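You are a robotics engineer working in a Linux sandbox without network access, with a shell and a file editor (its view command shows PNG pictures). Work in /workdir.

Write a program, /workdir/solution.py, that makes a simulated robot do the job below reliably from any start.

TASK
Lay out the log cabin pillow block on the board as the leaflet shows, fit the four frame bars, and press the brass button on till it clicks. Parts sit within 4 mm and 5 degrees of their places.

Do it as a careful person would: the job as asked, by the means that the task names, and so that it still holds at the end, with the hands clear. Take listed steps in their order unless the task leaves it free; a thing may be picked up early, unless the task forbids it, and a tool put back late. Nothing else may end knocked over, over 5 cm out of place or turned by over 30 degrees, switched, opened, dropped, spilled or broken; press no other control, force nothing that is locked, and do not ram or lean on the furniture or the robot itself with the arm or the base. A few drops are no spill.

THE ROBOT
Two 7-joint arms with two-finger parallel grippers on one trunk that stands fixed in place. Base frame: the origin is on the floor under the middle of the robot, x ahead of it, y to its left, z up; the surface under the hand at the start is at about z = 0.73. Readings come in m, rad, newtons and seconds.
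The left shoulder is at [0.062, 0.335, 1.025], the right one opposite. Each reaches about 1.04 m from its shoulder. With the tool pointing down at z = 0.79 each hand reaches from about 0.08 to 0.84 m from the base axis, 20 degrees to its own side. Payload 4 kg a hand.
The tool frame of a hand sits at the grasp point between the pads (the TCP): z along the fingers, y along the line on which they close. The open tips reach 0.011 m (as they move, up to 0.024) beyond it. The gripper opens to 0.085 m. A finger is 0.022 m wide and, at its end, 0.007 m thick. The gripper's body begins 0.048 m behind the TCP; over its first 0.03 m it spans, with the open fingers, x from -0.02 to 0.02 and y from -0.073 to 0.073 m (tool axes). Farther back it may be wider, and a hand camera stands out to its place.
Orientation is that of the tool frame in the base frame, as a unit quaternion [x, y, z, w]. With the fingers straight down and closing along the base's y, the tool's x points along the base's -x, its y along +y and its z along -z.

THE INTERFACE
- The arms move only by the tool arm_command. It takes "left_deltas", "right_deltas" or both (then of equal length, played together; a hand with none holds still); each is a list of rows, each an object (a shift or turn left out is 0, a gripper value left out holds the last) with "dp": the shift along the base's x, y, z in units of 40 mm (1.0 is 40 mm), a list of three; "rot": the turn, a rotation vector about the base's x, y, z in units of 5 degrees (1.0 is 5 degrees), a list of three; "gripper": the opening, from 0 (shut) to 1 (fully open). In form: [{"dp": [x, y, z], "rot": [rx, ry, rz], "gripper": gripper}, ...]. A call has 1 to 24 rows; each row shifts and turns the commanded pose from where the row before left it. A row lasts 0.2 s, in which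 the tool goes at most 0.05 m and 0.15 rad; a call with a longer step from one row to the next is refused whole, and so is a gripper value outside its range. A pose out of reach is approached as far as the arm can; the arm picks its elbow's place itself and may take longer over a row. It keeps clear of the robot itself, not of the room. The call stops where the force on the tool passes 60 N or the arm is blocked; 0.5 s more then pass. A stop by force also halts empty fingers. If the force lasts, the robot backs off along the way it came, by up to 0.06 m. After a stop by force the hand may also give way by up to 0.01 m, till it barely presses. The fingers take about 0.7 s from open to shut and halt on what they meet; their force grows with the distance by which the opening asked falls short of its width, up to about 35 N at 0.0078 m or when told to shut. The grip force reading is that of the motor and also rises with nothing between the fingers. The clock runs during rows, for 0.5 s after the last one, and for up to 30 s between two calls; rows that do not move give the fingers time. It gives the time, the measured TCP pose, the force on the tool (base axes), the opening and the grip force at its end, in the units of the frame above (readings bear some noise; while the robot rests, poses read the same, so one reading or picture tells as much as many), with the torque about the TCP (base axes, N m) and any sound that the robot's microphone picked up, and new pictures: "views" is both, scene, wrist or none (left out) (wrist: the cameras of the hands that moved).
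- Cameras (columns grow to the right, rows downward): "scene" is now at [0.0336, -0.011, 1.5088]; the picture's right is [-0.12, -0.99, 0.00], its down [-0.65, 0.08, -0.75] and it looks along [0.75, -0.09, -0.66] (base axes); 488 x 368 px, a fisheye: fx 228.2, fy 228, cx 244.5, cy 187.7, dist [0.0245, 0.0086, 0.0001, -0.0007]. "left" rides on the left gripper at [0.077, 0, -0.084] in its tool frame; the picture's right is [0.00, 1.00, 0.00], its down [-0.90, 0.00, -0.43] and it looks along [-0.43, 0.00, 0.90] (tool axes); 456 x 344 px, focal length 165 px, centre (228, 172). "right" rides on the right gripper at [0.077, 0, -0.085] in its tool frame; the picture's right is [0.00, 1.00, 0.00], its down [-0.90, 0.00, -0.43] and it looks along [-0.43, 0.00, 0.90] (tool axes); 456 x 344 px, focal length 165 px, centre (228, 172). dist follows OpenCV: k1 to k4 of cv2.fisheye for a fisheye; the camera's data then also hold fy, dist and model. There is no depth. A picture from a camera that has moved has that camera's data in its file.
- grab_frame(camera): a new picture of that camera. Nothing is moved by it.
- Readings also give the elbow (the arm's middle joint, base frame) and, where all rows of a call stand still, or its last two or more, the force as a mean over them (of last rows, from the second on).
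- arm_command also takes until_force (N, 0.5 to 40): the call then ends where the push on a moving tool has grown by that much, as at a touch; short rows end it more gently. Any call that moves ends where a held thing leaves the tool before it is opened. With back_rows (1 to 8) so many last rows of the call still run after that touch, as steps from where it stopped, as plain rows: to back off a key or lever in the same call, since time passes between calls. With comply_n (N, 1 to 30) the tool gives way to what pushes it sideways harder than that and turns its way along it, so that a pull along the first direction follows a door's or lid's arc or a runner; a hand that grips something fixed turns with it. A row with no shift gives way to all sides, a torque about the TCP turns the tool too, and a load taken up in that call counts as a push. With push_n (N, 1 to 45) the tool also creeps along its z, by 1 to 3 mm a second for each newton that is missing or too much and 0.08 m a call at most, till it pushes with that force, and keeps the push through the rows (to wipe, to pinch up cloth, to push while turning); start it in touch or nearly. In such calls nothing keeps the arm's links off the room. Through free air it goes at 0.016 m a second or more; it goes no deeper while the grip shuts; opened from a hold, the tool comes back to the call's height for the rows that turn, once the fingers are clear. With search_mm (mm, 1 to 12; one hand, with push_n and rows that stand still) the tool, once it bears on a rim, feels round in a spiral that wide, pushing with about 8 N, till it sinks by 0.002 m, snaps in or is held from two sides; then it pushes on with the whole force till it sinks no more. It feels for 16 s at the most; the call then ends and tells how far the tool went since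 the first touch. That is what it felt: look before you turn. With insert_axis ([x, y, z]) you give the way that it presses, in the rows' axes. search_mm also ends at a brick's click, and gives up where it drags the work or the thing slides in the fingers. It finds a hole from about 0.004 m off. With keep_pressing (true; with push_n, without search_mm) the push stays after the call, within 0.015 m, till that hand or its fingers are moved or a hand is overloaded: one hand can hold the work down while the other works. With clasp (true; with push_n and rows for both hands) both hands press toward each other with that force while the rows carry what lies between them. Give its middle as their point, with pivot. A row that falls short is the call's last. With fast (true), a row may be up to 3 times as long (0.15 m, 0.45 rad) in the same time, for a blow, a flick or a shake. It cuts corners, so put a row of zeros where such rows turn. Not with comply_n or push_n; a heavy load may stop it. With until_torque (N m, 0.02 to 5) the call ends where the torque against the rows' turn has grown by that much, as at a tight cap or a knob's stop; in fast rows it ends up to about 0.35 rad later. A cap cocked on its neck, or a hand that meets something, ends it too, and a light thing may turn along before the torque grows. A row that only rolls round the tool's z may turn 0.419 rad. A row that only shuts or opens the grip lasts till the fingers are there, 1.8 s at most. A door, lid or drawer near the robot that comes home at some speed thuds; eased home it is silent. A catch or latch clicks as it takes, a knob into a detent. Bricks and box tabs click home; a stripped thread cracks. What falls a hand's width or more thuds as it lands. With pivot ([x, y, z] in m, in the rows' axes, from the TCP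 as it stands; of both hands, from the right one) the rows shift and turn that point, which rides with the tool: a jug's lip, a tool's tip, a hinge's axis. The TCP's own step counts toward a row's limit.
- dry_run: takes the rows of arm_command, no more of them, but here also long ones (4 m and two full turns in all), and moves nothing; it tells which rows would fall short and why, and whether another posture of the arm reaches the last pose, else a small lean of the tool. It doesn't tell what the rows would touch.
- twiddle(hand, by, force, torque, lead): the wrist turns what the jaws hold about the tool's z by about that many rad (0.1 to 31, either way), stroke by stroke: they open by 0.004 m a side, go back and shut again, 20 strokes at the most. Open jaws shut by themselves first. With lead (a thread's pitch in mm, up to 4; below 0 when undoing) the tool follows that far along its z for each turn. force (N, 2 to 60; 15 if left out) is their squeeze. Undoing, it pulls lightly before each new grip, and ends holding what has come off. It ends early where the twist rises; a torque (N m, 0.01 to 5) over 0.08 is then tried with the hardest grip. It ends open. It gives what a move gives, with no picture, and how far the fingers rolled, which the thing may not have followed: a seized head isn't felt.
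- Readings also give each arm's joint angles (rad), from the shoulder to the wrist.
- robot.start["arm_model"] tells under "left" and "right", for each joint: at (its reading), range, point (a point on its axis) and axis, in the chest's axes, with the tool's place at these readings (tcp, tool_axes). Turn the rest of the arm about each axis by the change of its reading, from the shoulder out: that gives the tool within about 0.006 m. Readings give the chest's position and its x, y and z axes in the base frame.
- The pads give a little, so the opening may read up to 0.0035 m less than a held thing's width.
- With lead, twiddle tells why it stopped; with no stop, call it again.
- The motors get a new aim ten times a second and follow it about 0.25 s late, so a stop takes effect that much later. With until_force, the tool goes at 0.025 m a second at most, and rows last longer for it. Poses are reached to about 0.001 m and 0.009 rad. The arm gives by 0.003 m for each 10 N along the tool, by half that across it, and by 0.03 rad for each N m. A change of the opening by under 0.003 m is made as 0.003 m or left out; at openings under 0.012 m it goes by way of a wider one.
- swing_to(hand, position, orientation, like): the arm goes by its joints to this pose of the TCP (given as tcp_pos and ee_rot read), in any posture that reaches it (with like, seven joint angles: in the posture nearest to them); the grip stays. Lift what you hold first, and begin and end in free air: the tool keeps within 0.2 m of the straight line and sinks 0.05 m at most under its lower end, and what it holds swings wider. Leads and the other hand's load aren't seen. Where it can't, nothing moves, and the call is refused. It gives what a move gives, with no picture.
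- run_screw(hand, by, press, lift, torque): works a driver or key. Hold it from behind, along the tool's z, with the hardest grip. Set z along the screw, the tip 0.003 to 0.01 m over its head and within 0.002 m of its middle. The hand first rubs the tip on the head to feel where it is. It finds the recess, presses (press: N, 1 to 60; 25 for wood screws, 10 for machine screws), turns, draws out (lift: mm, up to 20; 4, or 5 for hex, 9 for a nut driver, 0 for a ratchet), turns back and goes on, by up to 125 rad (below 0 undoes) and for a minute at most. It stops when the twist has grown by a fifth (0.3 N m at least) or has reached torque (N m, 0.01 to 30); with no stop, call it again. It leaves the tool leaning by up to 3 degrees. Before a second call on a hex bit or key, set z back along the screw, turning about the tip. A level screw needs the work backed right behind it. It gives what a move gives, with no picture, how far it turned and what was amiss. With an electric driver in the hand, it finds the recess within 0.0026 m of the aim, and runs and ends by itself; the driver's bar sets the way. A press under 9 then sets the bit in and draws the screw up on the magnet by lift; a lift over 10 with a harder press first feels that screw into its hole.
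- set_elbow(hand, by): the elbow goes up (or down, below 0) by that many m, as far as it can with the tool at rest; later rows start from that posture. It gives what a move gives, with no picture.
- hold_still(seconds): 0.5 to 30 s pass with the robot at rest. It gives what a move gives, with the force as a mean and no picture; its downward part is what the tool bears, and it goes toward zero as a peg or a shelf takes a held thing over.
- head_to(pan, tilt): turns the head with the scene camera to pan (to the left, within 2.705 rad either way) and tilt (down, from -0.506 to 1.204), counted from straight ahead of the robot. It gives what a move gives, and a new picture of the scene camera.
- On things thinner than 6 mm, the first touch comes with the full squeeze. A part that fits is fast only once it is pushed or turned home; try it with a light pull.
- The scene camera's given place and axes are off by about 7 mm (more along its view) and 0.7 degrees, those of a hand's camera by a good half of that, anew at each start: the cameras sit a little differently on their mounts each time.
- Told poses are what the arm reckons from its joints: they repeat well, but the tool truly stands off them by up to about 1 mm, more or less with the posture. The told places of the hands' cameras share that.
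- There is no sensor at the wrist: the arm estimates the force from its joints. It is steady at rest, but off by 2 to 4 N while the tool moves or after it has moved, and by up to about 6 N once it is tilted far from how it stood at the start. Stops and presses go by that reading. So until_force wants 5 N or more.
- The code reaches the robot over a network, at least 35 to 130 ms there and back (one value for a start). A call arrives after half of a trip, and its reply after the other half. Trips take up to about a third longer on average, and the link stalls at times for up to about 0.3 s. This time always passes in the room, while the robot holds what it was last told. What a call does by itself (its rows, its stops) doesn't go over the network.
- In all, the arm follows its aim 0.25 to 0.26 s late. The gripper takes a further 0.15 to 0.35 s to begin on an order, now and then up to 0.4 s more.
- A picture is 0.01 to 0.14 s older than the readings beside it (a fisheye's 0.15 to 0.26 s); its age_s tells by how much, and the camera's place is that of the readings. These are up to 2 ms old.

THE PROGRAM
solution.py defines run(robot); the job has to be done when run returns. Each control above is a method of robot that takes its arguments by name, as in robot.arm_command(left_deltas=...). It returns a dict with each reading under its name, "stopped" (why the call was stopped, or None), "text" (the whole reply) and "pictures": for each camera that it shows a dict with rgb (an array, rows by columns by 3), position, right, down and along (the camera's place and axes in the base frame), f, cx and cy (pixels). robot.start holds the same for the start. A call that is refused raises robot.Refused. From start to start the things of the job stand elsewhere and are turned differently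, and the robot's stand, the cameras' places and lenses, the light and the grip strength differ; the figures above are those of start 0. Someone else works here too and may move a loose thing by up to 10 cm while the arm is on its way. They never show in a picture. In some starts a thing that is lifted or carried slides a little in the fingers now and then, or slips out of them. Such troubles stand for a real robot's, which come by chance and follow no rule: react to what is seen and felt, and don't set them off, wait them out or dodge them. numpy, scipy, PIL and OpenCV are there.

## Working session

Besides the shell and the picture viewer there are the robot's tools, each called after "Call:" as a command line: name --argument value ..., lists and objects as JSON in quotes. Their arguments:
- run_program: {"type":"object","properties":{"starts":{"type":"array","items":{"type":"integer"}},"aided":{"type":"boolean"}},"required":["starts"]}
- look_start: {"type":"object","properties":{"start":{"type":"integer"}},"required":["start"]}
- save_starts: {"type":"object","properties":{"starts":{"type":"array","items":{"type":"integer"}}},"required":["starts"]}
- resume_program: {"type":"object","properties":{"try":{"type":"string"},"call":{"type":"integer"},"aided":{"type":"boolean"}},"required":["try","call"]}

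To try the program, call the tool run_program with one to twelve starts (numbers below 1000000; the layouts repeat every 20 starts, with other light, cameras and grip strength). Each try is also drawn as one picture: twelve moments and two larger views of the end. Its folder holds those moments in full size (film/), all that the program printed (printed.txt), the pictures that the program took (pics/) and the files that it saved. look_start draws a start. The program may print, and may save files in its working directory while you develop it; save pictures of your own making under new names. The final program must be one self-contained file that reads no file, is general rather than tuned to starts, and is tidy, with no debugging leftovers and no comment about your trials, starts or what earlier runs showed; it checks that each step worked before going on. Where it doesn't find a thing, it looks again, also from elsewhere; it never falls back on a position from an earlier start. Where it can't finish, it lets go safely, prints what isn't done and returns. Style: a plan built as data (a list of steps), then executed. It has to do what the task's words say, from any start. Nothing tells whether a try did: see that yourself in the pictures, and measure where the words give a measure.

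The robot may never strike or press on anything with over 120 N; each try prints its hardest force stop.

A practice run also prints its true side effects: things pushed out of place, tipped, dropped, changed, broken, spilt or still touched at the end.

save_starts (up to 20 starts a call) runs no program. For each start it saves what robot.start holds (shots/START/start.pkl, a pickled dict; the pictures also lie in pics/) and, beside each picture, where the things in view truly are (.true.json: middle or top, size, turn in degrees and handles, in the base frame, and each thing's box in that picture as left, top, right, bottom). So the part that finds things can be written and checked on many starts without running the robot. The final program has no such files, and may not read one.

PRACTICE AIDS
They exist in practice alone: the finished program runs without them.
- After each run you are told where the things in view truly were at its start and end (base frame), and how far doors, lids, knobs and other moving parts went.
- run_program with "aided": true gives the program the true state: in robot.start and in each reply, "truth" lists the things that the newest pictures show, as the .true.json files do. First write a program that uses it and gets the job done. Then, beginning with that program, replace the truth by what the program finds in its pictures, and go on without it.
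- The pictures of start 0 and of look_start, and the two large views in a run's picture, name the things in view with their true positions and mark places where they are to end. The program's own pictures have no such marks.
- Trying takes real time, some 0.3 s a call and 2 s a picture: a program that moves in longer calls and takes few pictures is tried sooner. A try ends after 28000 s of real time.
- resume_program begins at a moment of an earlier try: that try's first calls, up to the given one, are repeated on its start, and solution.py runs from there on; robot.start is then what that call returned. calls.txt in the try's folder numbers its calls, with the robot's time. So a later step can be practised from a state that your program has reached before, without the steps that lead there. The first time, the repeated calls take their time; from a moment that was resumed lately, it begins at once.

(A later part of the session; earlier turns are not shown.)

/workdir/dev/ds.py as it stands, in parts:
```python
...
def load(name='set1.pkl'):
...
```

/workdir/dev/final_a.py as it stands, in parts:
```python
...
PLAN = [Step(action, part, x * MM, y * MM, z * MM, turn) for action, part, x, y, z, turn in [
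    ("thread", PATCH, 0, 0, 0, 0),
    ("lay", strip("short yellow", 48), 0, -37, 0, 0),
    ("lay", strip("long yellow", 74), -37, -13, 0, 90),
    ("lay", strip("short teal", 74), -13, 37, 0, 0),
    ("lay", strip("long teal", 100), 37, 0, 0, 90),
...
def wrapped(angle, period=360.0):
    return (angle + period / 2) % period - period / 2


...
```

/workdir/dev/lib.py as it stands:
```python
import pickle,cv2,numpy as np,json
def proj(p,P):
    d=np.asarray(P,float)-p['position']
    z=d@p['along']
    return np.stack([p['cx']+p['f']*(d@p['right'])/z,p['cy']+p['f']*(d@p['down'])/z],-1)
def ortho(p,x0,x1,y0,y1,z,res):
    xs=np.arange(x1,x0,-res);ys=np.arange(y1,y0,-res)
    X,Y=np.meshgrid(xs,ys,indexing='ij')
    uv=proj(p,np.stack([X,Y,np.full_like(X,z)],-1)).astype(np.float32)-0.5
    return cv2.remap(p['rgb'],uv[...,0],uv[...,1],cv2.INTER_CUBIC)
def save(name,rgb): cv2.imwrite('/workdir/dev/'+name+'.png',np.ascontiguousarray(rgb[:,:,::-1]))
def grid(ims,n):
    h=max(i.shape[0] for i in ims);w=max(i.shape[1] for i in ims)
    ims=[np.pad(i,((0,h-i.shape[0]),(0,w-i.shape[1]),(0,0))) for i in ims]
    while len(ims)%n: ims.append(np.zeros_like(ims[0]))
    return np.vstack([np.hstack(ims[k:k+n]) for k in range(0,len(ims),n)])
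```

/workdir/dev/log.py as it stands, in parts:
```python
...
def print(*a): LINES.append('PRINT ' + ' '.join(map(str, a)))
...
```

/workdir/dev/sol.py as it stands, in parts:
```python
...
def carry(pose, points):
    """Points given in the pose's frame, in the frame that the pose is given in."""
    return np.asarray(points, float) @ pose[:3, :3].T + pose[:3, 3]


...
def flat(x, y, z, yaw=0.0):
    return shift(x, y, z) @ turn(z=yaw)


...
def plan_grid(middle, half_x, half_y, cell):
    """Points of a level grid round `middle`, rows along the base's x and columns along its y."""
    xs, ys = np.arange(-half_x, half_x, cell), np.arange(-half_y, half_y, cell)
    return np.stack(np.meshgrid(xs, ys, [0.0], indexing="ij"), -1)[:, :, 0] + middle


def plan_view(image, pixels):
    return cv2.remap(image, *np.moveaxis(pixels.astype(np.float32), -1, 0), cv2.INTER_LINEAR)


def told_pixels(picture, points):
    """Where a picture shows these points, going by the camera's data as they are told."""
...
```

Call:
run_program --starts '[310,311,312,313,314]'

```text
start 310: the program ran to its end; ended at 851 s after 348 calls; force stops 0; side effects: none; picture: runs/045_start310/film.png
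truly, at the start (base frame, m): patchwork board middle [0.615, 0.007, 0.748], turned -93.0 degrees; middle patch middle [0.495, -0.211, 0.745], turned -104.0 degrees; short calico strip middle [0.616, 0.197, 0.745], turned -90.0 degrees; long calico strip middle [0.46, 0.388, 0.745], turned -90.0 degrees; short calico strip middle [0.465, -0.307, 0.745], turned -90.0 degrees; long calico strip middle [0.62, -0.209, 0.745], turned -90.0 degrees; short calico strip middle [0.512, 0.224, 0.745], turned -90.0 degrees; long calico strip middle [0.512, 0.363, 0.745], turned -90.0 degrees; short calico strip middle [0.621, -0.348, 0.745], turned -90.0 degrees; long calico strip middle [0.517, -0.336, 0.745], turned -90.0 degrees; short calico strip middle [0.46, 0.25, 0.745], turned -90.0 degrees; long calico strip middle [0.616, 0.337, 0.745], turned -90.0 degrees; short calico strip middle [0.569, -0.316, 0.745], turned -90.0 degrees; long calico strip middle [0.564, 0.3, 0.745], turned -90.0 degrees; frame bar middle [0.668, 0.3, 0.746], turned -90.0 degrees; frame bar middle [0.672, -0.285, 0.746], turned -90.0 degrees
truly, at the end (base frame, m): patchwork board middle [0.615, 0.007, 0.748], turned -93.0 degrees; middle patch middle [0.615, 0.007, 0.75], turned -93.0 degrees; short calico strip middle [0.614, -0.029, 0.75], turned -3.0 degrees; long calico strip middle [0.578, -0.004, 0.75], turned -93.0 degrees; short calico strip middle [0.604, 0.045, 0.75], turned 177.0 degrees; long calico strip middle [0.652, 0.005, 0.75], turned -93.0 degrees; short calico strip middle [0.612, -0.056, 0.75], turned -3.0 degrees; long calico strip middle [0.552, -0.003, 0.75], turned -93.0 degrees; short calico strip middle [0.605, 0.07, 0.75], turned 177.0 degrees; long calico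 strip middle [0.678, 0.003, 0.75], turned -93.0 degrees; short calico strip middle [0.611, -0.082, 0.75], turned -3.0 degrees; long calico strip middle [0.526, -0.002, 0.75], turned -93.0 degrees; short calico strip middle [0.606, 0.096, 0.75], turned 177.0 degrees; long calico strip middle [0.704, 0.003, 0.75], turned -93.0 degrees; frame bar middle [0.502, 0.002, 0.751], turned -93.0 degrees; frame bar middle [0.62, -0.106, 0.751], turned 177.0 degrees
long white strip: the left arm stopped: stopped in row 5 (left hand): the held thing left the tool; the commanded pose is now the measured one
All done.

start 311: the program ran to its end; ended at 818 s after 336 calls; force stops 0; side effects: none; picture: runs/045_start311/film.png
truly, at the start (base frame, m): patchwork board middle [0.46, 0.05, 0.748], turned -90.0 degrees; middle patch middle [0.322, -0.141, 0.745], turned -91.0 degrees; short calico strip middle [0.469, 0.236, 0.745], turned -91.0 degrees; long calico strip middle [0.316, 0.43, 0.745], turned -91.0 degrees; short calico strip middle [0.312, -0.256, 0.745], turned -91.0 degrees; long calico strip middle [0.469, -0.163, 0.745], turned -91.0 degrees; short calico strip middle [0.365, 0.265, 0.745], turned -91.0 degrees; long calico strip middle [0.368, 0.404, 0.745], turned -91.0 degrees; short calico strip middle [0.467, -0.302, 0.745], turned -91.0 degrees; long calico strip middle [0.363, -0.287, 0.745], turned -91.0 degrees; short calico strip middle [0.314, 0.292, 0.745], turned -91.0 degrees; long calico strip middle [0.471, 0.376, 0.745], turned -91.0 degrees; short calico strip middle [0.415, -0.268, 0.745], turned -91.0 degrees; long calico strip middle [0.428, 0.314, 0.745], turned 88.0 degrees; frame bar middle [0.523, 0.338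, 0.746], turned -91.0 degrees; frame bar middle [0.52, -0.239, 0.746], turned -91.0 degrees
truly, at the end (base frame, m): patchwork board middle [0.46, 0.05, 0.748], turned -90.0 degrees; middle patch middle [0.46, 0.05, 0.75], turned -90.0 degrees; short calico strip middle [0.46, 0.013, 0.75], turned 0.0 degrees; long calico strip middle [0.424, 0.037, 0.75], turned -90.0 degrees; short calico strip middle [0.447, 0.087, 0.75], turned 180.0 degrees; long calico strip middle [0.497, 0.05, 0.75], turned -90.0 degrees; short calico strip middle [0.46, -0.013, 0.75], turned -1.0 degrees; long calico strip middle [0.397, 0.037, 0.75], turned -90.0 degrees; short calico strip middle [0.446, 0.113, 0.75], turned 180.0 degrees; long calico strip middle [0.522, 0.049, 0.75], turned -90.0 degrees; short calico strip middle [0.46, -0.039, 0.75], turned 0.0 degrees; long calico strip middle [0.371, 0.037, 0.75], turned -90.0 degrees; short calico strip middle [0.446, 0.138, 0.75], turned 180.0 degrees; long calico strip middle [0.548, 0.05, 0.75], turned 90.0 degrees; frame bar middle [0.347, 0.04, 0.751], turned -90.0 degrees; frame bar middle [0.471, -0.063, 0.751], turned -180.0 degrees
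All done.

start 312: the program ran to its end; ended at 864 s after 359 calls; force stops 0; side effects: none; picture: runs/045_start312/film.png
truly, at the start (base frame, m): patchwork board middle [0.476, 0.06, 0.748], turned -88.0 degrees; middle patch middle [0.329, -0.143, 0.745], turned -93.0 degrees; short calico strip middle [0.466, 0.247, 0.745], turned -90.0 degrees; long calico strip middle [0.31, 0.438, 0.745], turned -90.0 degrees; short calico strip middle [0.314, -0.258, 0.745], turned -93.0 degrees; long calico strip middle [0.475, -0.17, 0.745], turned -93.0 degrees; short calico strip middle [0.362, 0.274, 0.745], turned -90.0 degrees; long calico strip middle [0.362, 0.413, 0.745], turned -90.0 degrees; short calico strip middle [0.467, -0.309, 0.745], turned -93.0 degrees; long calico strip middle [0.364, -0.29, 0.745], turned -93.0 degrees; short calico strip middle [0.31, 0.3, 0.745], turned -90.0 degrees; long calico strip middle [0.466, 0.387, 0.745], turned -90.0 degrees; short calico strip middle [0.417, -0.273, 0.745], turned -93.0 degrees; long calico strip middle [0.414, 0.35, 0.745], turned -90.0 degrees; frame bar middle [0.518, 0.35, 0.746], turned -90.0 degrees; frame bar middle [0.522, -0.249, 0.746], turned -93.0 degrees
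truly, at the end (base frame, m): patchwork board middle [0.476, 0.06, 0.748], turned -88.0 degrees; middle patch middle [0.476, 0.061, 0.75], turned -88.0 degrees; short calico strip middle [0.477, 0.024, 0.75], turned 2.0 degrees; long calico strip middle [0.44, 0.046, 0.75], turned -88.0 degrees; short calico strip middle [0.462, 0.097, 0.75], turned -178.0 degrees; long calico strip middle [0.513, 0.061, 0.75], turned -88.0 degrees; short calico strip middle [0.478, -0.004, 0.75], turned 2.0 degrees; long calico strip middle [0.414, 0.046, 0.75], turned -89.0 degrees; short calico strip middle [0.461, 0.123, 0.75], turned -178.0 degrees; long calico strip middle [0.539, 0.063, 0.75], turned -88.0 degrees; short calico strip middle [0.478, -0.03, 0.75], turned 2.0 degrees; long calico strip middle [0.388, 0.044, 0.75], turned -89.0 degrees; short calico strip middle [0.46, 0.149, 0.75], turned -178.0 degrees; long calico strip middle [0.564, 0.062, 0.75], turned -88.0 degrees; frame bar middle [0.364, 0.046, 0.751], turned -88.0 degrees; frame bar middle [0.463, 0.172, 0.751], turned -178.0 degrees
All done.

start 313: the program ran to its end; ended at 957 s after 375 calls; force stops 0; side effects: none; picture: runs/045_start313/film.png
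truly, at the start (base frame, m): patchwork board middle [0.347, 0.098, 0.748], turned -92.0 degrees; middle patch middle [0.269, -0.105, 0.745], turned -90.0 degrees; short calico strip middle [0.423, 0.294, 0.745], turned -87.0 degrees; long calico strip middle [0.259, 0.477, 0.745], turned -87.0 degrees; short calico strip middle [0.26, -0.22, 0.745], turned -90.0 degrees; long calico strip middle [0.416, -0.124, 0.745], turned -90.0 degrees; short calico strip middle [0.318, 0.316, 0.745], turned -87.0 degrees; long calico strip middle [0.312, 0.455, 0.745], turned -87.0 degrees; short calico strip middle [0.416, -0.263, 0.745], turned -90.0 degrees; long calico strip middle [0.312, -0.25, 0.745], turned -90.0 degrees; short calico strip middle [0.265, 0.339, 0.745], turned -87.0 degrees; long calico strip middle [0.417, 0.433, 0.745], turned -87.0 degrees; short calico strip middle [0.364, -0.23, 0.745], turned -90.0 degrees; long calico strip middle [0.366, 0.394, 0.745], turned -87.0 degrees; frame bar middle [0.47, 0.399, 0.746], turned -87.0 degrees; frame bar middle [0.468, -0.2, 0.746], turned -90.0 degrees
truly, at the end (base frame, m): patchwork board middle [0.347, 0.098, 0.748], turned -92.0 degrees; middle patch middle [0.348, 0.098, 0.75], turned -92.0 degrees; short calico strip middle [0.346, 0.061, 0.75], turned -2.0 degrees; long calico strip middle [0.311, 0.087, 0.75], turned -92.0 degrees; short calico strip middle [0.337, 0.136, 0.75], turned 178.0 degrees; long calico strip middle [0.385, 0.096, 0.75], turned -93.0 degrees; short calico strip middle [0.346, 0.035, 0.75], turned -2.0 degrees; long calico strip middle [0.285, 0.088, 0.75], turned -92.0 degrees; short calico strip middle [0.338, 0.162, 0.75], turned 178.0 degrees; long calico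 strip middle [0.411, 0.096, 0.75], turned -92.0 degrees; short calico strip middle [0.345, 0.01, 0.75], turned 178.0 degrees; long calico strip middle [0.259, 0.088, 0.75], turned -92.0 degrees; short calico strip middle [0.337, 0.188, 0.75], turned 178.0 degrees; long calico strip middle [0.437, 0.096, 0.75], turned -92.0 degrees; frame bar middle [0.461, 0.104, 0.751], turned -92.0 degrees; frame bar middle [0.353, -0.015, 0.751], turned 178.0 degrees
All done.

start 314: the program ran to its end; ended at 928 s after 380 calls; force stops 0; side effects: none; picture: runs/045_start314/film.png
truly, at the start (base frame, m): patchwork board middle [0.441, 0.155, 0.748], turned 178.0 degrees; middle patch middle [0.346, -0.052, 0.745], turned 82.0 degrees; short calico strip middle [0.466, 0.347, 0.745], turned -90.0 degrees; long calico strip middle [0.31, 0.538, 0.745], turned -90.0 degrees; short calico strip middle [0.31, -0.17, 0.745], turned -90.0 degrees; long calico strip middle [0.466, -0.074, 0.745], turned -90.0 degrees; short calico strip middle [0.362, 0.374, 0.745], turned -90.0 degrees; long calico strip middle [0.362, 0.513, 0.745], turned -90.0 degrees; short calico strip middle [0.466, -0.213, 0.745], turned -90.0 degrees; long calico strip middle [0.362, -0.2, 0.745], turned -90.0 degrees; short calico strip middle [0.31, 0.4, 0.745], turned -90.0 degrees; long calico strip middle [0.466, 0.487, 0.745], turned -90.0 degrees; short calico strip middle [0.414, -0.18, 0.745], turned -90.0 degrees; long calico strip middle [0.414, 0.45, 0.745], turned -90.0 degrees; frame bar middle [0.518, 0.45, 0.746], turned -90.0 degrees; frame bar middle [0.518, -0.15, 0.746], turned -90.0 degrees
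truly, at the end (base frame, m): patchwork board middle [0.379, 0.168, 0.748], turned 178.0 degrees; middle patch middle [0.379, 0.167, 0.75], turned 87.0 degrees; short calico strip middle [0.378, 0.13, 0.75], turned -3.0 degrees; long calico strip middle [0.342, 0.156, 0.75], turned -93.0 degrees; short calico strip middle [0.368, 0.204, 0.75], turned 177.0 degrees; long calico strip middle [0.416, 0.165, 0.75], turned -93.0 degrees; short calico strip middle [0.376, 0.104, 0.75], turned -3.0 degrees; long calico strip middle [0.315, 0.157, 0.75], turned -92.0 degrees; short calico strip middle [0.369, 0.23, 0.75], turned 178.0 degrees; long calico strip middle [0.442, 0.164, 0.75], turned -93.0 degrees; short calico strip middle [0.375, 0.078, 0.75], turned -3.0 degrees; long calico strip middle [0.289, 0.158, 0.75], turned -93.0 degrees; short calico strip middle [0.371, 0.257, 0.75], turned 177.0 degrees; long calico strip middle [0.468, 0.164, 0.75], turned -93.0 degrees; frame bar middle [0.493, 0.173, 0.751], turned -93.0 degrees; frame bar middle [0.385, 0.054, 0.751], turned 177.0 degrees
middle patch: the board has been moved
long pink strip: the left arm stopped: stopped in row 8 (left hand): the held thing left the tool; the commanded pose is now the measured one
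All done.
```

```bash
cd /workdir; python3 - <<'E'
import json
for k in range(20):
    T=json.load(open(f'shots/{k}/pics/000_scene.true.json'))
    L=[v for v in T.values() if isinstance(v,list) and v and isinstance(v[0],dict)][0]
    b=[t for t in L if 'board' in t['name']]
    if k in(0,14): print({a:b for a,b in T.items() if b is not L},b)
    print(k,[t.get('yaw') for t in b],end=' | ')
E
ls start0 start0/pics; ls pics | head
```

```text
{'time_s': 0.0} [{'name': 'patchwork board', 'centre': [0.412, 0.049, 0.748], 'size': [0.256, 0.256, 0.036], 'yaw': -90.0, 'tilt': 0, 'foot_top_z': [0.73, 0.765], 'box': [174, 246, 254, 318]}]
0 [-90.0] | 1 [-90.0] | 2 [-92.0] | 3 [-89.0] | 4 [-90.0] | 5 [-93.0] | 6 [-88.0] | 7 [-91.0] | 8 [-89.0] | 9 [-91.0] | 10 [-93.0] | 11 [-90.0] | 12 [-88.0] | 13 [-92.0] | {'time_s': 0.0} [{'name': 'patchwork board', 'centre': [0.441, 0.155, 0.748], 'size': [0.256, 0.256, 0.036], 'yaw': 178.0, 'tilt': 0, 'foot_top_z': [0.73, 0.765], 'box': [154, 130, 225, 194]}]
14 [178.0] | 15 [-90.0] | 16 [-90.0] | 17 [-92.0] | 18 [-91.0] | 19 [-91.0] | start0:
pics

start0/pics:
000_left.json
000_left.png
000_right.json
000_right.png
000_scene.json
000_scene.png
```

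Call:
look_start --start 14

```text
clock: 0.0
left_tcp_pos: [0.5687, 0.3626, 0.9724]
left_ee_rot: [-0.001, 1.0, 0.0, 0.0]
left_ft_force: [0.0, 0.0, 0.0]
left_moment: [0.0, 0.0, 0.0]
left_grip_width: 0.0851
left_grip_force: 0.1
left_joint angles: [0.316, 0.581, 0.649, 1.398, -0.354, 1.279, -2.787]
left_elbow: [0.2848, 0.2638, 1.3739]
right_tcp_pos: [0.5198, -0.1582, 0.9791]
right_ee_rot: [0.0, 1.0, 0.0, 0.0]
right_ft_force: [0.0, 0.0, 0.0]
right_moment: [0.0, 0.0, 0.0]
right_grip_width: 0.0851
right_grip_force: 0.1
right_joint angles: [-0.084, 0.597, -0.75, 1.421, 0.41, 1.285, 2.447]
right_elbow: [0.2919, -0.3573, 1.3749]
chest position: [-0.0, 0.0, 1.0248]
chest axes: [[1.0, 0.0004, 0.0], [-0.0004, 1.0, 0.0], [0.0, 0.0, 1.0]]
head pan, tilt: [-0.113, 1.19]
pictures: runs/046_start14/pics/000_scene.png, runs/046_start14/pics/000_right.png, runs/046_start14/pics/000_left.png
```

View /workdir/runs/046_start14/pics/000_scene.png

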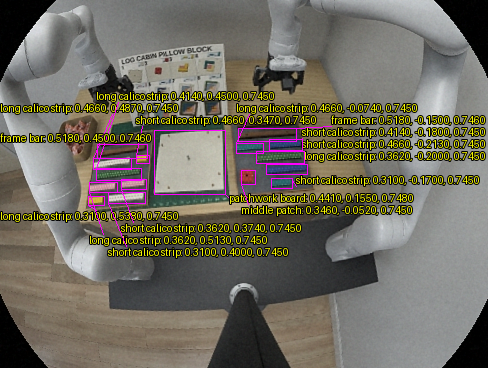

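View /workdir/runs/046_start14/pics/000_right.png

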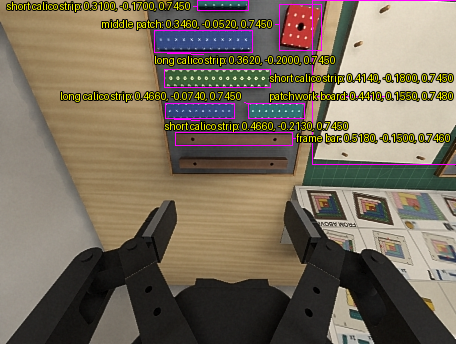

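```bash
cd /workdir; python3 - <<'E'
import json,glob
for k in (0,1,2,4,14,15):
    T=json.load(open(f'shots/{k}/pics/000_scene.true.json'))
    L=[v for v in T.values() if isinstance(v,list) and v and isinstance(v[0],dict)][0]
    print(k,[(t['name'][:6],t['yaw'],t['size'][:2]) for t in L if t['name'][:5] in('patch','middl')])
E
cat runs/046_start14/pics/000_scene.json | head -c 900
```

```text
0 [('patchw', -90.0, [0.256, 0.256]), ('middle', -3.0, [0.048, 0.048])]
1 [('patchw', -90.0, [0.256, 0.256]), ('middle', -92.0, [0.048, 0.048])]
2 [('patchw', -92.0, [0.256, 0.256]), ('middle', -90.0, [0.048, 0.048])]
4 [('patchw', -90.0, [0.256, 0.256]), ('middle', -87.0, [0.048, 0.048])]
14 [('patchw', 178.0, [0.256, 0.256]), ('middle', 82.0, [0.048, 0.048])]
15 [('patchw', -90.0, [0.256, 0.256]), ('middle', -91.0, [0.048, 0.048])]
{"position": [0.0033, -0.0068, 1.473], "right": [-0.1134, -0.9936, 0.0], "down": [-0.9223, 0.1053, -0.3719], "along": [0.3695, -0.0422, -0.9283], "f": 228.2, "cx": 244.5, "cy": 187.7, "fy": 228.0, "dist": [0.0245, 0.0086, 0.0001, -0.0007], "model": "fisheye", "age_s": 0.222}
```

```bash
cd /workdir/dev; ls ../runs/045_start314/pics | head -14 | tr '\n' ' '; cat > bd.py <<'E'
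from sol import *
import lib,json,glob
from PIL import Image
ims=[]
for r,c in (('045_start314',(.441,.155,-2)),('045_start312',(.476,.06,2)),('045_start311',(.46,.05,0))):
    fs=[f for f in sorted(glob.glob(f'../runs/{r}/pics/*_left.png')) if not f.endswith('000_left.png')]
    for f in (fs[0],fs[2]):
        p=json.load(open(f[:-4]+'.json'));rgb=np.array(Image.open(f).convert('RGB'))
        g=carry(flat(c[0],c[1],.742,c[2]),plan_grid([0,0,0],.15,.15,.00055))[::-1,::-1]
        im=plan_view(rgb,told_pixels(p,g)).astype(np.float32)
        m=np.median(im[150:400,150:400],axis=(0,1))
        ims.append(np.clip((im/m-.6)*400,0,255).astype(np.uint8))
lib.save('t',lib.grid(ims[0::2]+ims[1::2],3))
E
python3 bd.py
```

```text
000_left.json 000_left.png 000_right.json 000_right.png 000_scene.json 000_scene.png 009_left.json 009_left.png 010_left.json 010_left.png 012_left.json 012_left.png 013_left.json 013_left.png 
```

View /workdir/dev/t.png

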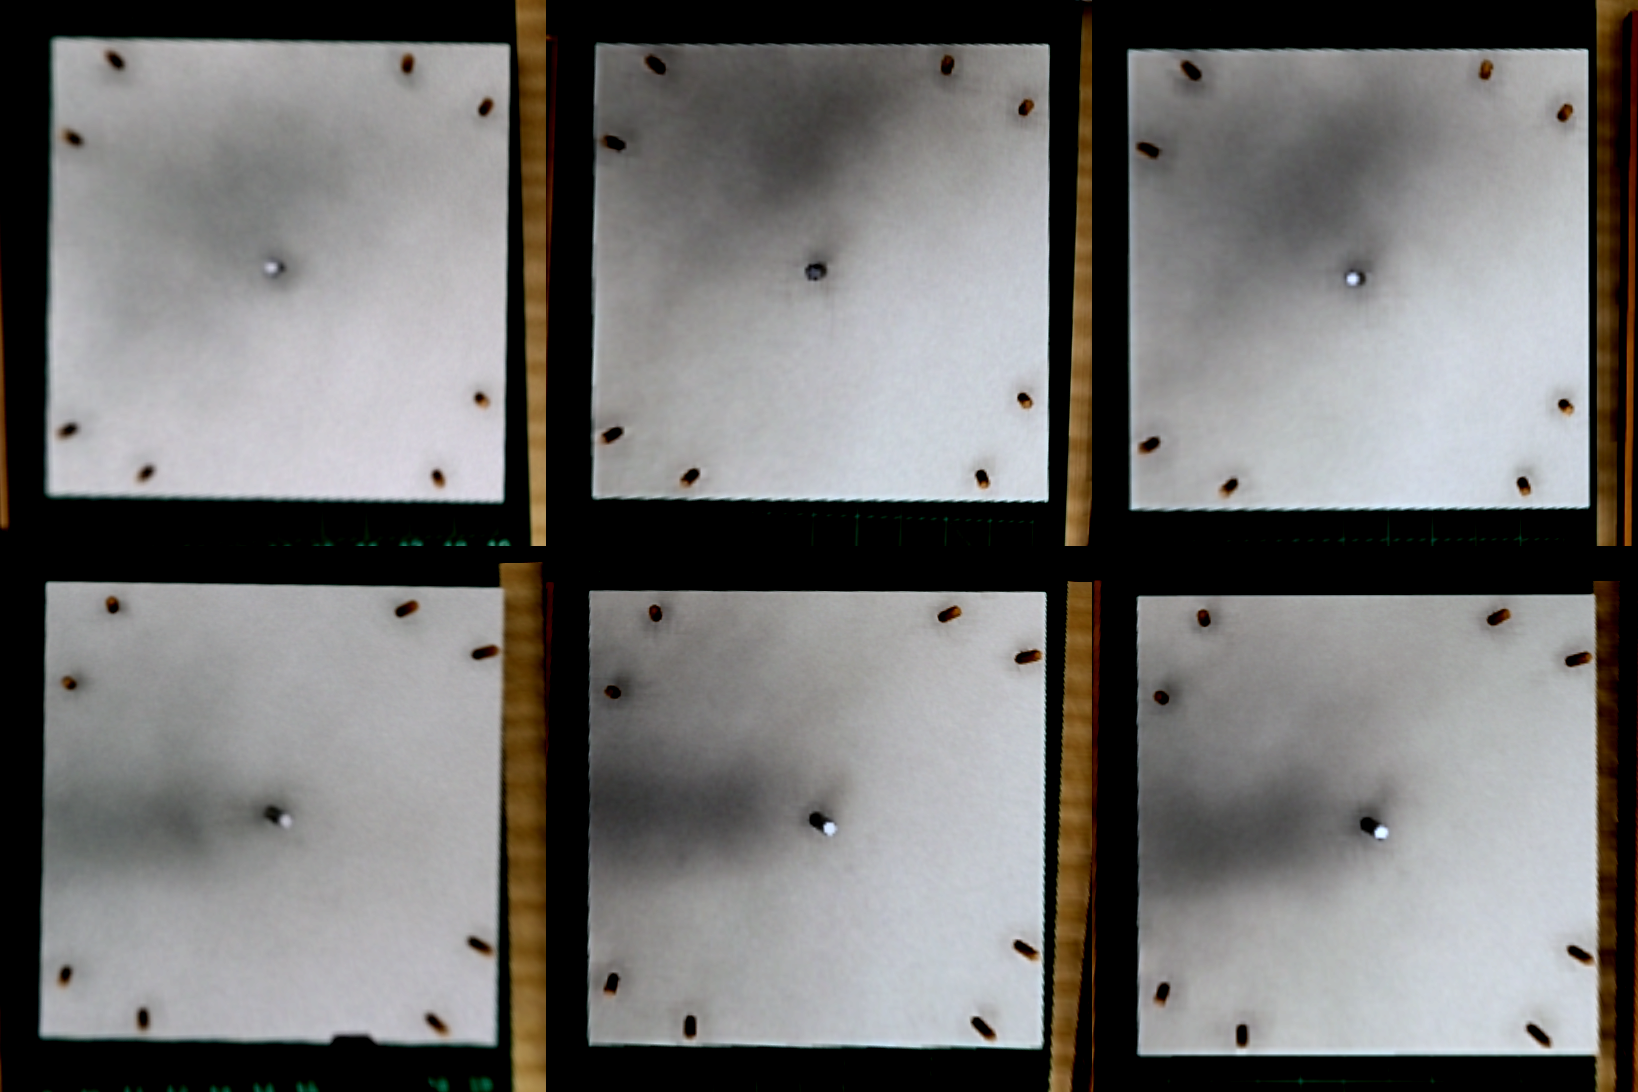

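Call:
run_program --starts '[315,316,317,318,319]'

```text
start 315: the program ran to its end; ended at 851 s after 345 calls; force stops 0; side effects: none; picture: runs/047_start315/film.png
truly, at the start (base frame, m): patchwork board middle [0.464, 0.04, 0.748], turned -90.0 degrees; middle patch middle [0.343, -0.163, 0.745], turned -91.0 degrees; short calico strip middle [0.466, 0.247, 0.745], turned -90.0 degrees; long calico strip middle [0.31, 0.438, 0.745], turned -90.0 degrees; short calico strip middle [0.31, -0.27, 0.745], turned -90.0 degrees; long calico strip middle [0.466, -0.174, 0.745], turned -90.0 degrees; short calico strip middle [0.362, 0.274, 0.745], turned -90.0 degrees; long calico strip middle [0.362, 0.413, 0.745], turned -90.0 degrees; short calico strip middle [0.466, -0.313, 0.745], turned -90.0 degrees; long calico strip middle [0.362, -0.3, 0.745], turned -90.0 degrees; short calico strip middle [0.31, 0.3, 0.745], turned -90.0 degrees; long calico strip middle [0.466, 0.387, 0.745], turned -90.0 degrees; short calico strip middle [0.414, -0.28, 0.745], turned -90.0 degrees; long calico strip middle [0.414, 0.35, 0.745], turned -90.0 degrees; frame bar middle [0.518, 0.35, 0.746], turned -90.0 degrees; frame bar middle [0.518, -0.25, 0.746], turned -90.0 degrees
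truly, at the end (base frame, m): patchwork board middle [0.393, 0.03, 0.748], turned -90.0 degrees; middle patch middle [0.393, 0.03, 0.75], turned -90.0 degrees; short calico strip middle [0.393, -0.007, 0.75], turned 0.0 degrees; long calico strip middle [0.356, 0.017, 0.75], turned -90.0 degrees; short calico strip middle [0.38, 0.067, 0.75], turned 180.0 degrees; long calico strip middle [0.43, 0.029, 0.75], turned -90.0 degrees; short calico strip middle [0.393, -0.033, 0.75], turned 0.0 degrees; long calico strip middle [0.33, 0.017, 0.75], turned -91.0 degrees; short calico strip middle [0.38, 0.093, 0.75], turned 180.0 degrees; long calico strip middle [0.456, 0.03, 0.75], turned -90.0 degrees; short calico strip middle [0.392, -0.059, 0.75], turned 0.0 degrees; long calico strip middle [0.304, 0.017, 0.75], turned -90.0 degrees; short calico strip middle [0.381, 0.12, 0.75], turned 180.0 degrees; long calico strip middle [0.482, 0.029, 0.75], turned -91.0 degrees; frame bar middle [0.28, 0.021, 0.751], turned -91.0 degrees; frame bar middle [0.506, 0.04, 0.751], turned -91.0 degrees
middle patch: the board has been moved
All done.

start 316: the program ran to its end; ended at 824 s after 329 calls; force stops 0; side effects: none; picture: runs/047_start316/film.png
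truly, at the start (base frame, m): patchwork board middle [0.477, -0.051, 0.748], turned -90.0 degrees; middle patch middle [0.369, -0.255, 0.745], turned -90.0 degrees; short calico strip middle [0.516, 0.147, 0.745], turned -90.0 degrees; long calico strip middle [0.36, 0.338, 0.745], turned -90.0 degrees; short calico strip middle [0.36, -0.37, 0.745], turned -90.0 degrees; long calico strip middle [0.516, -0.274, 0.745], turned -90.0 degrees; short calico strip middle [0.412, 0.174, 0.745], turned -90.0 degrees; long calico strip middle [0.412, 0.313, 0.745], turned -90.0 degrees; short calico strip middle [0.516, -0.413, 0.745], turned -90.0 degrees; long calico strip middle [0.412, -0.4, 0.745], turned -90.0 degrees; short calico strip middle [0.36, 0.2, 0.745], turned -90.0 degrees; long calico strip middle [0.516, 0.287, 0.745], turned -90.0 degrees; short calico strip middle [0.464, -0.38, 0.745], turned -90.0 degrees; long calico strip middle [0.464, 0.25, 0.745], turned -90.0 degrees; frame bar middle [0.568, 0.25, 0.746], turned -90.0 degrees; frame bar middle [0.568, -0.35, 0.746], turned -90.0 degrees
truly, at the end (base frame, m): patchwork board middle [0.477, -0.051, 0.748], turned -90.0 degrees; middle patch middle [0.477, -0.052, 0.75], turned -89.0 degrees; short calico strip middle [0.477, -0.088, 0.75], turned 0.0 degrees; long calico strip middle [0.44, -0.065, 0.75], turned -89.0 degrees; short calico strip middle [0.464, -0.015, 0.75], turned -180.0 degrees; long calico strip middle [0.514, -0.051, 0.75], turned -90.0 degrees; short calico strip middle [0.478, -0.114, 0.75], turned 0.0 degrees; long calico strip middle [0.415, -0.065, 0.75], turned -89.0 degrees; short calico strip middle [0.464, 0.012, 0.75], turned -179.0 degrees; long calico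 strip middle [0.54, -0.051, 0.75], turned -90.0 degrees; short calico strip middle [0.478, -0.141, 0.75], turned 0.0 degrees; long calico strip middle [0.389, -0.065, 0.75], turned -90.0 degrees; short calico strip middle [0.463, 0.037, 0.75], turned -179.0 degrees; long calico strip middle [0.566, -0.051, 0.75], turned -89.0 degrees; frame bar middle [0.59, -0.04, 0.751], turned -90.0 degrees; frame bar middle [0.487, -0.164, 0.751], turned -180.0 degrees
All done.

start 317: the program ran to its end; ended at 1224 s after 509 calls; force stops 0; side effects: none; picture: runs/047_start317/film.png
truly, at the start (base frame, m): patchwork board middle [0.469, 0.051, 0.748], turned -92.0 degrees; middle patch middle [0.347, -0.147, 0.745], turned -98.0 degrees; short calico strip middle [0.466, 0.247, 0.745], turned -90.0 degrees; long calico strip middle [0.31, 0.438, 0.745], turned -90.0 degrees; short calico strip middle [0.315, -0.258, 0.745], turned -90.0 degrees; long calico strip middle [0.471, -0.163, 0.745], turned -90.0 degrees; short calico strip middle [0.362, 0.274, 0.745], turned -90.0 degrees; long calico strip middle [0.362, 0.413, 0.745], turned -90.0 degrees; short calico strip middle [0.471, -0.302, 0.745], turned -90.0 degrees; long calico strip middle [0.367, -0.288, 0.745], turned -90.0 degrees; short calico strip middle [0.31, 0.3, 0.745], turned -90.0 degrees; long calico strip middle [0.466, 0.387, 0.745], turned -90.0 degrees; short calico strip middle [0.418, -0.248, 0.745], turned 82.0 degrees; long calico strip middle [0.414, 0.35, 0.745], turned -90.0 degrees; frame bar middle [0.518, 0.35, 0.746], turned -90.0 degrees; frame bar middle [0.523, -0.239, 0.746], turned -90.0 degrees
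truly, at the end (base frame, m): patchwork board middle [0.399, 0.06, 0.748], turned -88.0 degrees; middle patch middle [0.399, 0.06, 0.75], turned -88.0 degrees; short calico strip middle [0.401, 0.024, 0.75], turned 2.0 degrees; long calico strip middle [0.363, 0.046, 0.75], turned -88.0 degrees; short calico strip middle [0.386, 0.097, 0.75], turned -178.0 degrees; long calico strip middle [0.437, 0.062, 0.75], turned -88.0 degrees; short calico strip middle [0.401, -0.002, 0.75], turned 2.0 degrees; long calico strip middle [0.337, 0.046, 0.75], turned -88.0 degrees; short calico strip middle [0.386, 0.123, 0.75], turned -178.0 degrees; long calico strip middle [0.463, 0.063, 0.75], turned -88.0 degrees; short calico strip middle [0.402, -0.028, 0.75], turned 2.0 degrees; long calico strip middle [0.311, 0.043, 0.75], turned -88.0 degrees; short calico strip middle [0.385, 0.149, 0.75], turned 2.0 degrees; long calico strip middle [0.489, 0.062, 0.75], turned -88.0 degrees; frame bar middle [0.512, 0.074, 0.751], turned -88.0 degrees; frame bar middle [0.414, -0.052, 0.751], turned -178.0 degrees
frame bar: the right arm stopped: stopped in row 9 (right hand): the held thing left the tool; the commanded pose is now the measured one
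frame bar: the right arm stopped: stopped in row 5 (right hand): the held thing left the tool; the commanded pose is now the measured one
All done.

start 318: the program ran to its end; ended at 1084 s after 453 calls; force stops 0; side effects: none; picture: runs/047_start318/film.png
truly, at the start (base frame, m): patchwork board middle [0.541, -0.014, 0.748], turned -91.0 degrees; middle patch middle [0.419, -0.205, 0.745], turned -90.0 degrees; short calico strip middle [0.554, 0.186, 0.745], turned -10.0 degrees; long calico strip middle [0.396, 0.386, 0.745], turned -90.0 degrees; short calico strip middle [0.41, -0.32, 0.745], turned -90.0 degrees; long calico strip middle [0.566, -0.224, 0.745], turned -90.0 degrees; short calico strip middle [0.449, 0.222, 0.745], turned -90.0 degrees; long calico strip middle [0.448, 0.361, 0.745], turned -90.0 degrees; short calico strip middle [0.566, -0.363, 0.745], turned -90.0 degrees; long calico strip middle [0.462, -0.35, 0.745], turned -90.0 degrees; short calico strip middle [0.396, 0.248, 0.745], turned -90.0 degrees; long calico strip middle [0.552, 0.336, 0.745], turned -90.0 degrees; short calico strip middle [0.514, -0.33, 0.745], turned -90.0 degrees; long calico strip middle [0.5, 0.299, 0.745], turned -90.0 degrees; frame bar middle [0.613, 0.289, 0.746], turned -91.0 degrees; frame bar middle [0.848, -0.305, 0.739], turned -95.0 degrees
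truly, at the end (base frame, m): patchwork board middle [0.544, -0.014, 0.748], turned -91.0 degrees; middle patch middle [0.544, -0.014, 0.75], turned -91.0 degrees; short calico strip middle [0.544, -0.05, 0.75], turned -1.0 degrees; long calico strip middle [0.507, -0.026, 0.75], turned -91.0 degrees; short calico strip middle [0.532, 0.023, 0.75], turned 179.0 degrees; long calico strip middle [0.581, -0.014, 0.75], turned -91.0 degrees; short calico strip middle [0.543, -0.076, 0.75], turned -1.0 degrees; long calico strip middle [0.481, -0.026, 0.75], turned -91.0 degrees; short calico strip middle [0.532, 0.049, 0.75], turned 179.0 degrees; long calico strip middle [0.607, -0.015, 0.75], turned -91.0 degrees; short calico strip middle [0.543, -0.103, 0.75], turned -1.0 degrees; long calico strip middle [0.455, -0.026, 0.75], turned -91.0 degrees; short calico strip middle [0.533, 0.075, 0.75], turned 179.0 degrees; long calico strip middle [0.633, -0.016, 0.75], turned -91.0 degrees; frame bar middle [0.43, -0.023, 0.751], turned -91.0 degrees; frame bar middle [0.535, 0.099, 0.751], turned 179.0 degrees
frame bar: the frame bar doesn't go onto its pins
frame bar: the right arm stopped: stopped in row 1 (right hand): the held thing left the tool; the commanded pose is now the measured one
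All done.

start 319: the program ran to its end; ended at 933 s after 407 calls; force stops 0; side effects: none; picture: runs/047_start319/film.png
truly, at the start (base frame, m): patchwork board middle [0.485, 0.057, 0.748], turned -91.0 degrees; middle patch middle [0.412, -0.143, 0.745], turned 10.0 degrees; short calico strip middle [0.467, 0.249, 0.745], turned -88.0 degrees; long calico strip middle [0.303, 0.434, 0.745], turned -88.0 degrees; short calico strip middle [0.31, -0.27, 0.745], turned -90.0 degrees; long calico strip middle [0.466, -0.174, 0.745], turned -90.0 degrees; short calico strip middle [0.362, 0.272, 0.745], turned -88.0 degrees; long calico strip middle [0.356, 0.411, 0.745], turned -88.0 degrees; short calico strip middle [0.466, -0.313, 0.745], turned -90.0 degrees; long calico strip middle [0.362, -0.3, 0.745], turned -90.0 degrees; short calico strip middle [0.309, 0.296, 0.745], turned -88.0 degrees; long calico strip middle [0.461, 0.389, 0.745], turned -88.0 degrees; short calico strip middle [0.414, -0.28, 0.745], turned -90.0 degrees; long calico strip middle [0.411, 0.35, 0.745], turned -88.0 degrees; frame bar middle [0.515, 0.354, 0.746], turned -88.0 degrees; frame bar middle [0.518, -0.25, 0.746], turned -90.0 degrees
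truly, at the end (base frame, m): patchwork board middle [0.485, 0.057, 0.748], turned -91.0 degrees; middle patch middle [0.486, 0.058, 0.75], turned 0.0 degrees; short calico strip middle [0.486, 0.021, 0.75], turned -1.0 degrees; long calico strip middle [0.449, 0.045, 0.75], turned -91.0 degrees; short calico strip middle [0.474, 0.095, 0.75], turned 179.0 degrees; long calico strip middle [0.523, 0.057, 0.75], turned -91.0 degrees; short calico strip middle [0.485, -0.005, 0.75], turned -1.0 degrees; long calico strip middle [0.423, 0.045, 0.75], turned -91.0 degrees; short calico strip middle [0.474, 0.12, 0.75], turned 179.0 degrees; long calico strip middle [0.549, 0.056, 0.75], turned -91.0 degrees; short calico strip middle [0.484, -0.032, 0.75], turned -1.0 degrees; long calico strip middle [0.397, 0.046, 0.75], turned -91.0 degrees; short calico strip middle [0.473, 0.146, 0.75], turned 179.0 degrees; long calico strip middle [0.574, 0.056, 0.75], turned -91.0 degrees; frame bar middle [0.372, 0.049, 0.751], turned -91.0 degrees; frame bar middle [0.494, -0.055, 0.751], turned 179.0 degrees
brass button: the brass button doesn't go onto its pins
All done.
```

```bash
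cd /workdir; cmp solution.py dev/final_a.py && echo same; ls runs/047_start319 runs/047_start319/film | tr '\n' ' '; echo; tail -6 runs/047_start319/calls.txt | cut -c1-220; for d in runs/045_* runs/047_*; do echo -n "$(basename $d): snap $(grep -ci snap $d/calls.txt) thud $(grep -ci thud $d/calls.txt); "; done; echo; cd dev; cat > s10.py <<'E'
import numpy as np
from sol import PLAN,wrapped
# board x,y,yaw; then patch, 12 strips, 2 bars: x,y,yaw (mm, deg), copied from the true end states
D={310:"615 7 -93;615 7 -93;614 -29 -3;578 -4 -93;604 45 177;652 5 -93;612 -56 -3;552 -3 -93;605 70 177;678 3 -93;611 -82 -3;526 -2 -93;606 96 177;704 3 -93;502 2 -93;620 -106 177",
311:"460 50 -90;460 50 -90;460 13 0;424 37 -90;447 87 180;497 50 -90;460 -13 -1;397 37 -90;446 113 180;522 49 -90;460 -39 0;371 37 -90;446 138 180;548 50 90;347 40 -90;471 -63 -180",
312:"476 60 -88;476 61 -88;477 24 2;440 46 -88;462 97 -178;513 61 -88;478 -4 2;414 46 -89;461 123 -178;539 63 -88;478 -30 2;388 44 -89;460 149 -178;564 62 -88;364 46 -88;463 172 -178",
313:"347 98 -92;348 98 -92;346 61 -2;311 87 -92;337 136 178;385 96 -93;346 35 -2;285 88 -92;338 162 178;411 96 -92;345 10 178;259 88 -92;337 188 178;437 96 -92;461 104 -92;353 -15 178",
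314:"379 168 178;379 167 87;378 130 -3;342 156 -93;368 204 177;416 165 -93;376 104 -3;315 157 -92;369 230 178;442 164 -93;375 78 -3;289 158 -93;371 257 177;468 164 -93;493 173 -93;385 54 177",
315:"393 30 -90;393 30 -90;393 -7 0;356 17 -90;380 67 180;430 29 -90;393 -33 0;330 17 -91;380 93 180;456 30 -90;392 -59 0;304 17 -90;381 120 180;482 29 -91;280 21 -91;506 40 -91",
316:"477 -51 -90;477 -52 -89;477 -88 0;440 -65 -89;464 -15 -180;514 -51 -90;478 -114 0;415 -65 -89;464 12 -179;540 -51 -90;478 -141 0;389 -65 -90;463 37 -179;566 -51 -89;590 -40 -90;487 -164 -180",
317:"399 60 -88;399 60 -88;401 24 2;363 46 -88;386 97 -178;437 62 -88;401 -2 2;337 46 -88;386 123 -178;463 63 -88;402 -28 2;311 43 -88;385 149 2;489 62 -88;512 74 -88;414 -52 -178",
318:"544 -14 -91;544 -14 -91;544 -50 -1;507 -26 -91;532 23 179;581 -14 -91;543 -76 -1;481 -26 -91;532 49 179;607 -15 -91;543 -103 -1;455 -26 -91;533 75 179;633 -16 -91;430 -23 -91;535 99 179",
319:"485 57 -91;486 58 0;486 21 -1;449 45 -91;474 95 179;523 57 -91;485 -5 -1;423 45 -91;474 120 179;549 56 -91;484 -32 -1;397 46 -91;473 146 179;574 56 -91;372 49 -91;494 -55 179"}
B={}
for k,v in D.items():
    T=np.array([r.split() for r in v.split(';')],float);yaw=wrapped(T[0,2],90);c,s=np.cos(np.radians(yaw)),np.sin(np.radians(yaw));o=[];B[k]=(*T[0,:2]/1e3,yaw)
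    for i,t in enumerate(T[1:]):
        d=t[:2]-T[0,:2];d=np.array([c*d[0]+s*d[1],-s*d[0]+c*d[1]])
        st=PLAN[i] if i<13 else min(PLAN[13:17],key=lambda t:np.hypot(t.x*1e3-d[0],t.y*1e3-d[1]))
        o.append((np.hypot(st.x*1e3-d[0],st.y*1e3-d[1]),abs(wrapped(t[2]-yaw-st.turn,90 if i==0 else 180))))
    if __name__=='__main__': print(k,np.max(o,0).round(1),end='; ')
E
python3 s10.py
```

```text
same
runs/047_start319: calls.txt film film.png pics printed.txt solution.py  runs/047_start319/film: 00_0s.png 01_32s.png 02_79s.png 03_102s.png 04_149s.png 05_216s.png 06_305s.png 07_430s.png 08_603s.png 09_715s.png 10_840s.png 11_933s.png 
402 921.2 s arm_command
403 923.8 s arm_command
404 926.4 s arm_command
405 927.4 s arm_command
406 928.3 s arm_command
407 932.9 s arm_command
045_start310: snap 0 thud 0; 045_start311: snap 0 thud 0; 045_start312: snap 0 thud 0; 045_start313: snap 0 thud 0; 045_start314: snap 0 thud 0; 047_start315: snap 0 thud 0; 047_start316: snap 0 thud 0; 047_start317: snap 0 thud 0; 047_start318: snap 0 thud 0; 047_start319: snap 0 thud 0; 
310 [1.3 0. ]; 311 [1.4 1. ]; 312 [1.5 1. ]; 313 [1.9 1. ]; 314 [1.9 1. ]; 315 [1.4 1. ]; 316 [1.4 1. ]; 317 [2.2 0. ]; 318 [1.3 0. ]; 319 [1.9 1. ]; 
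```

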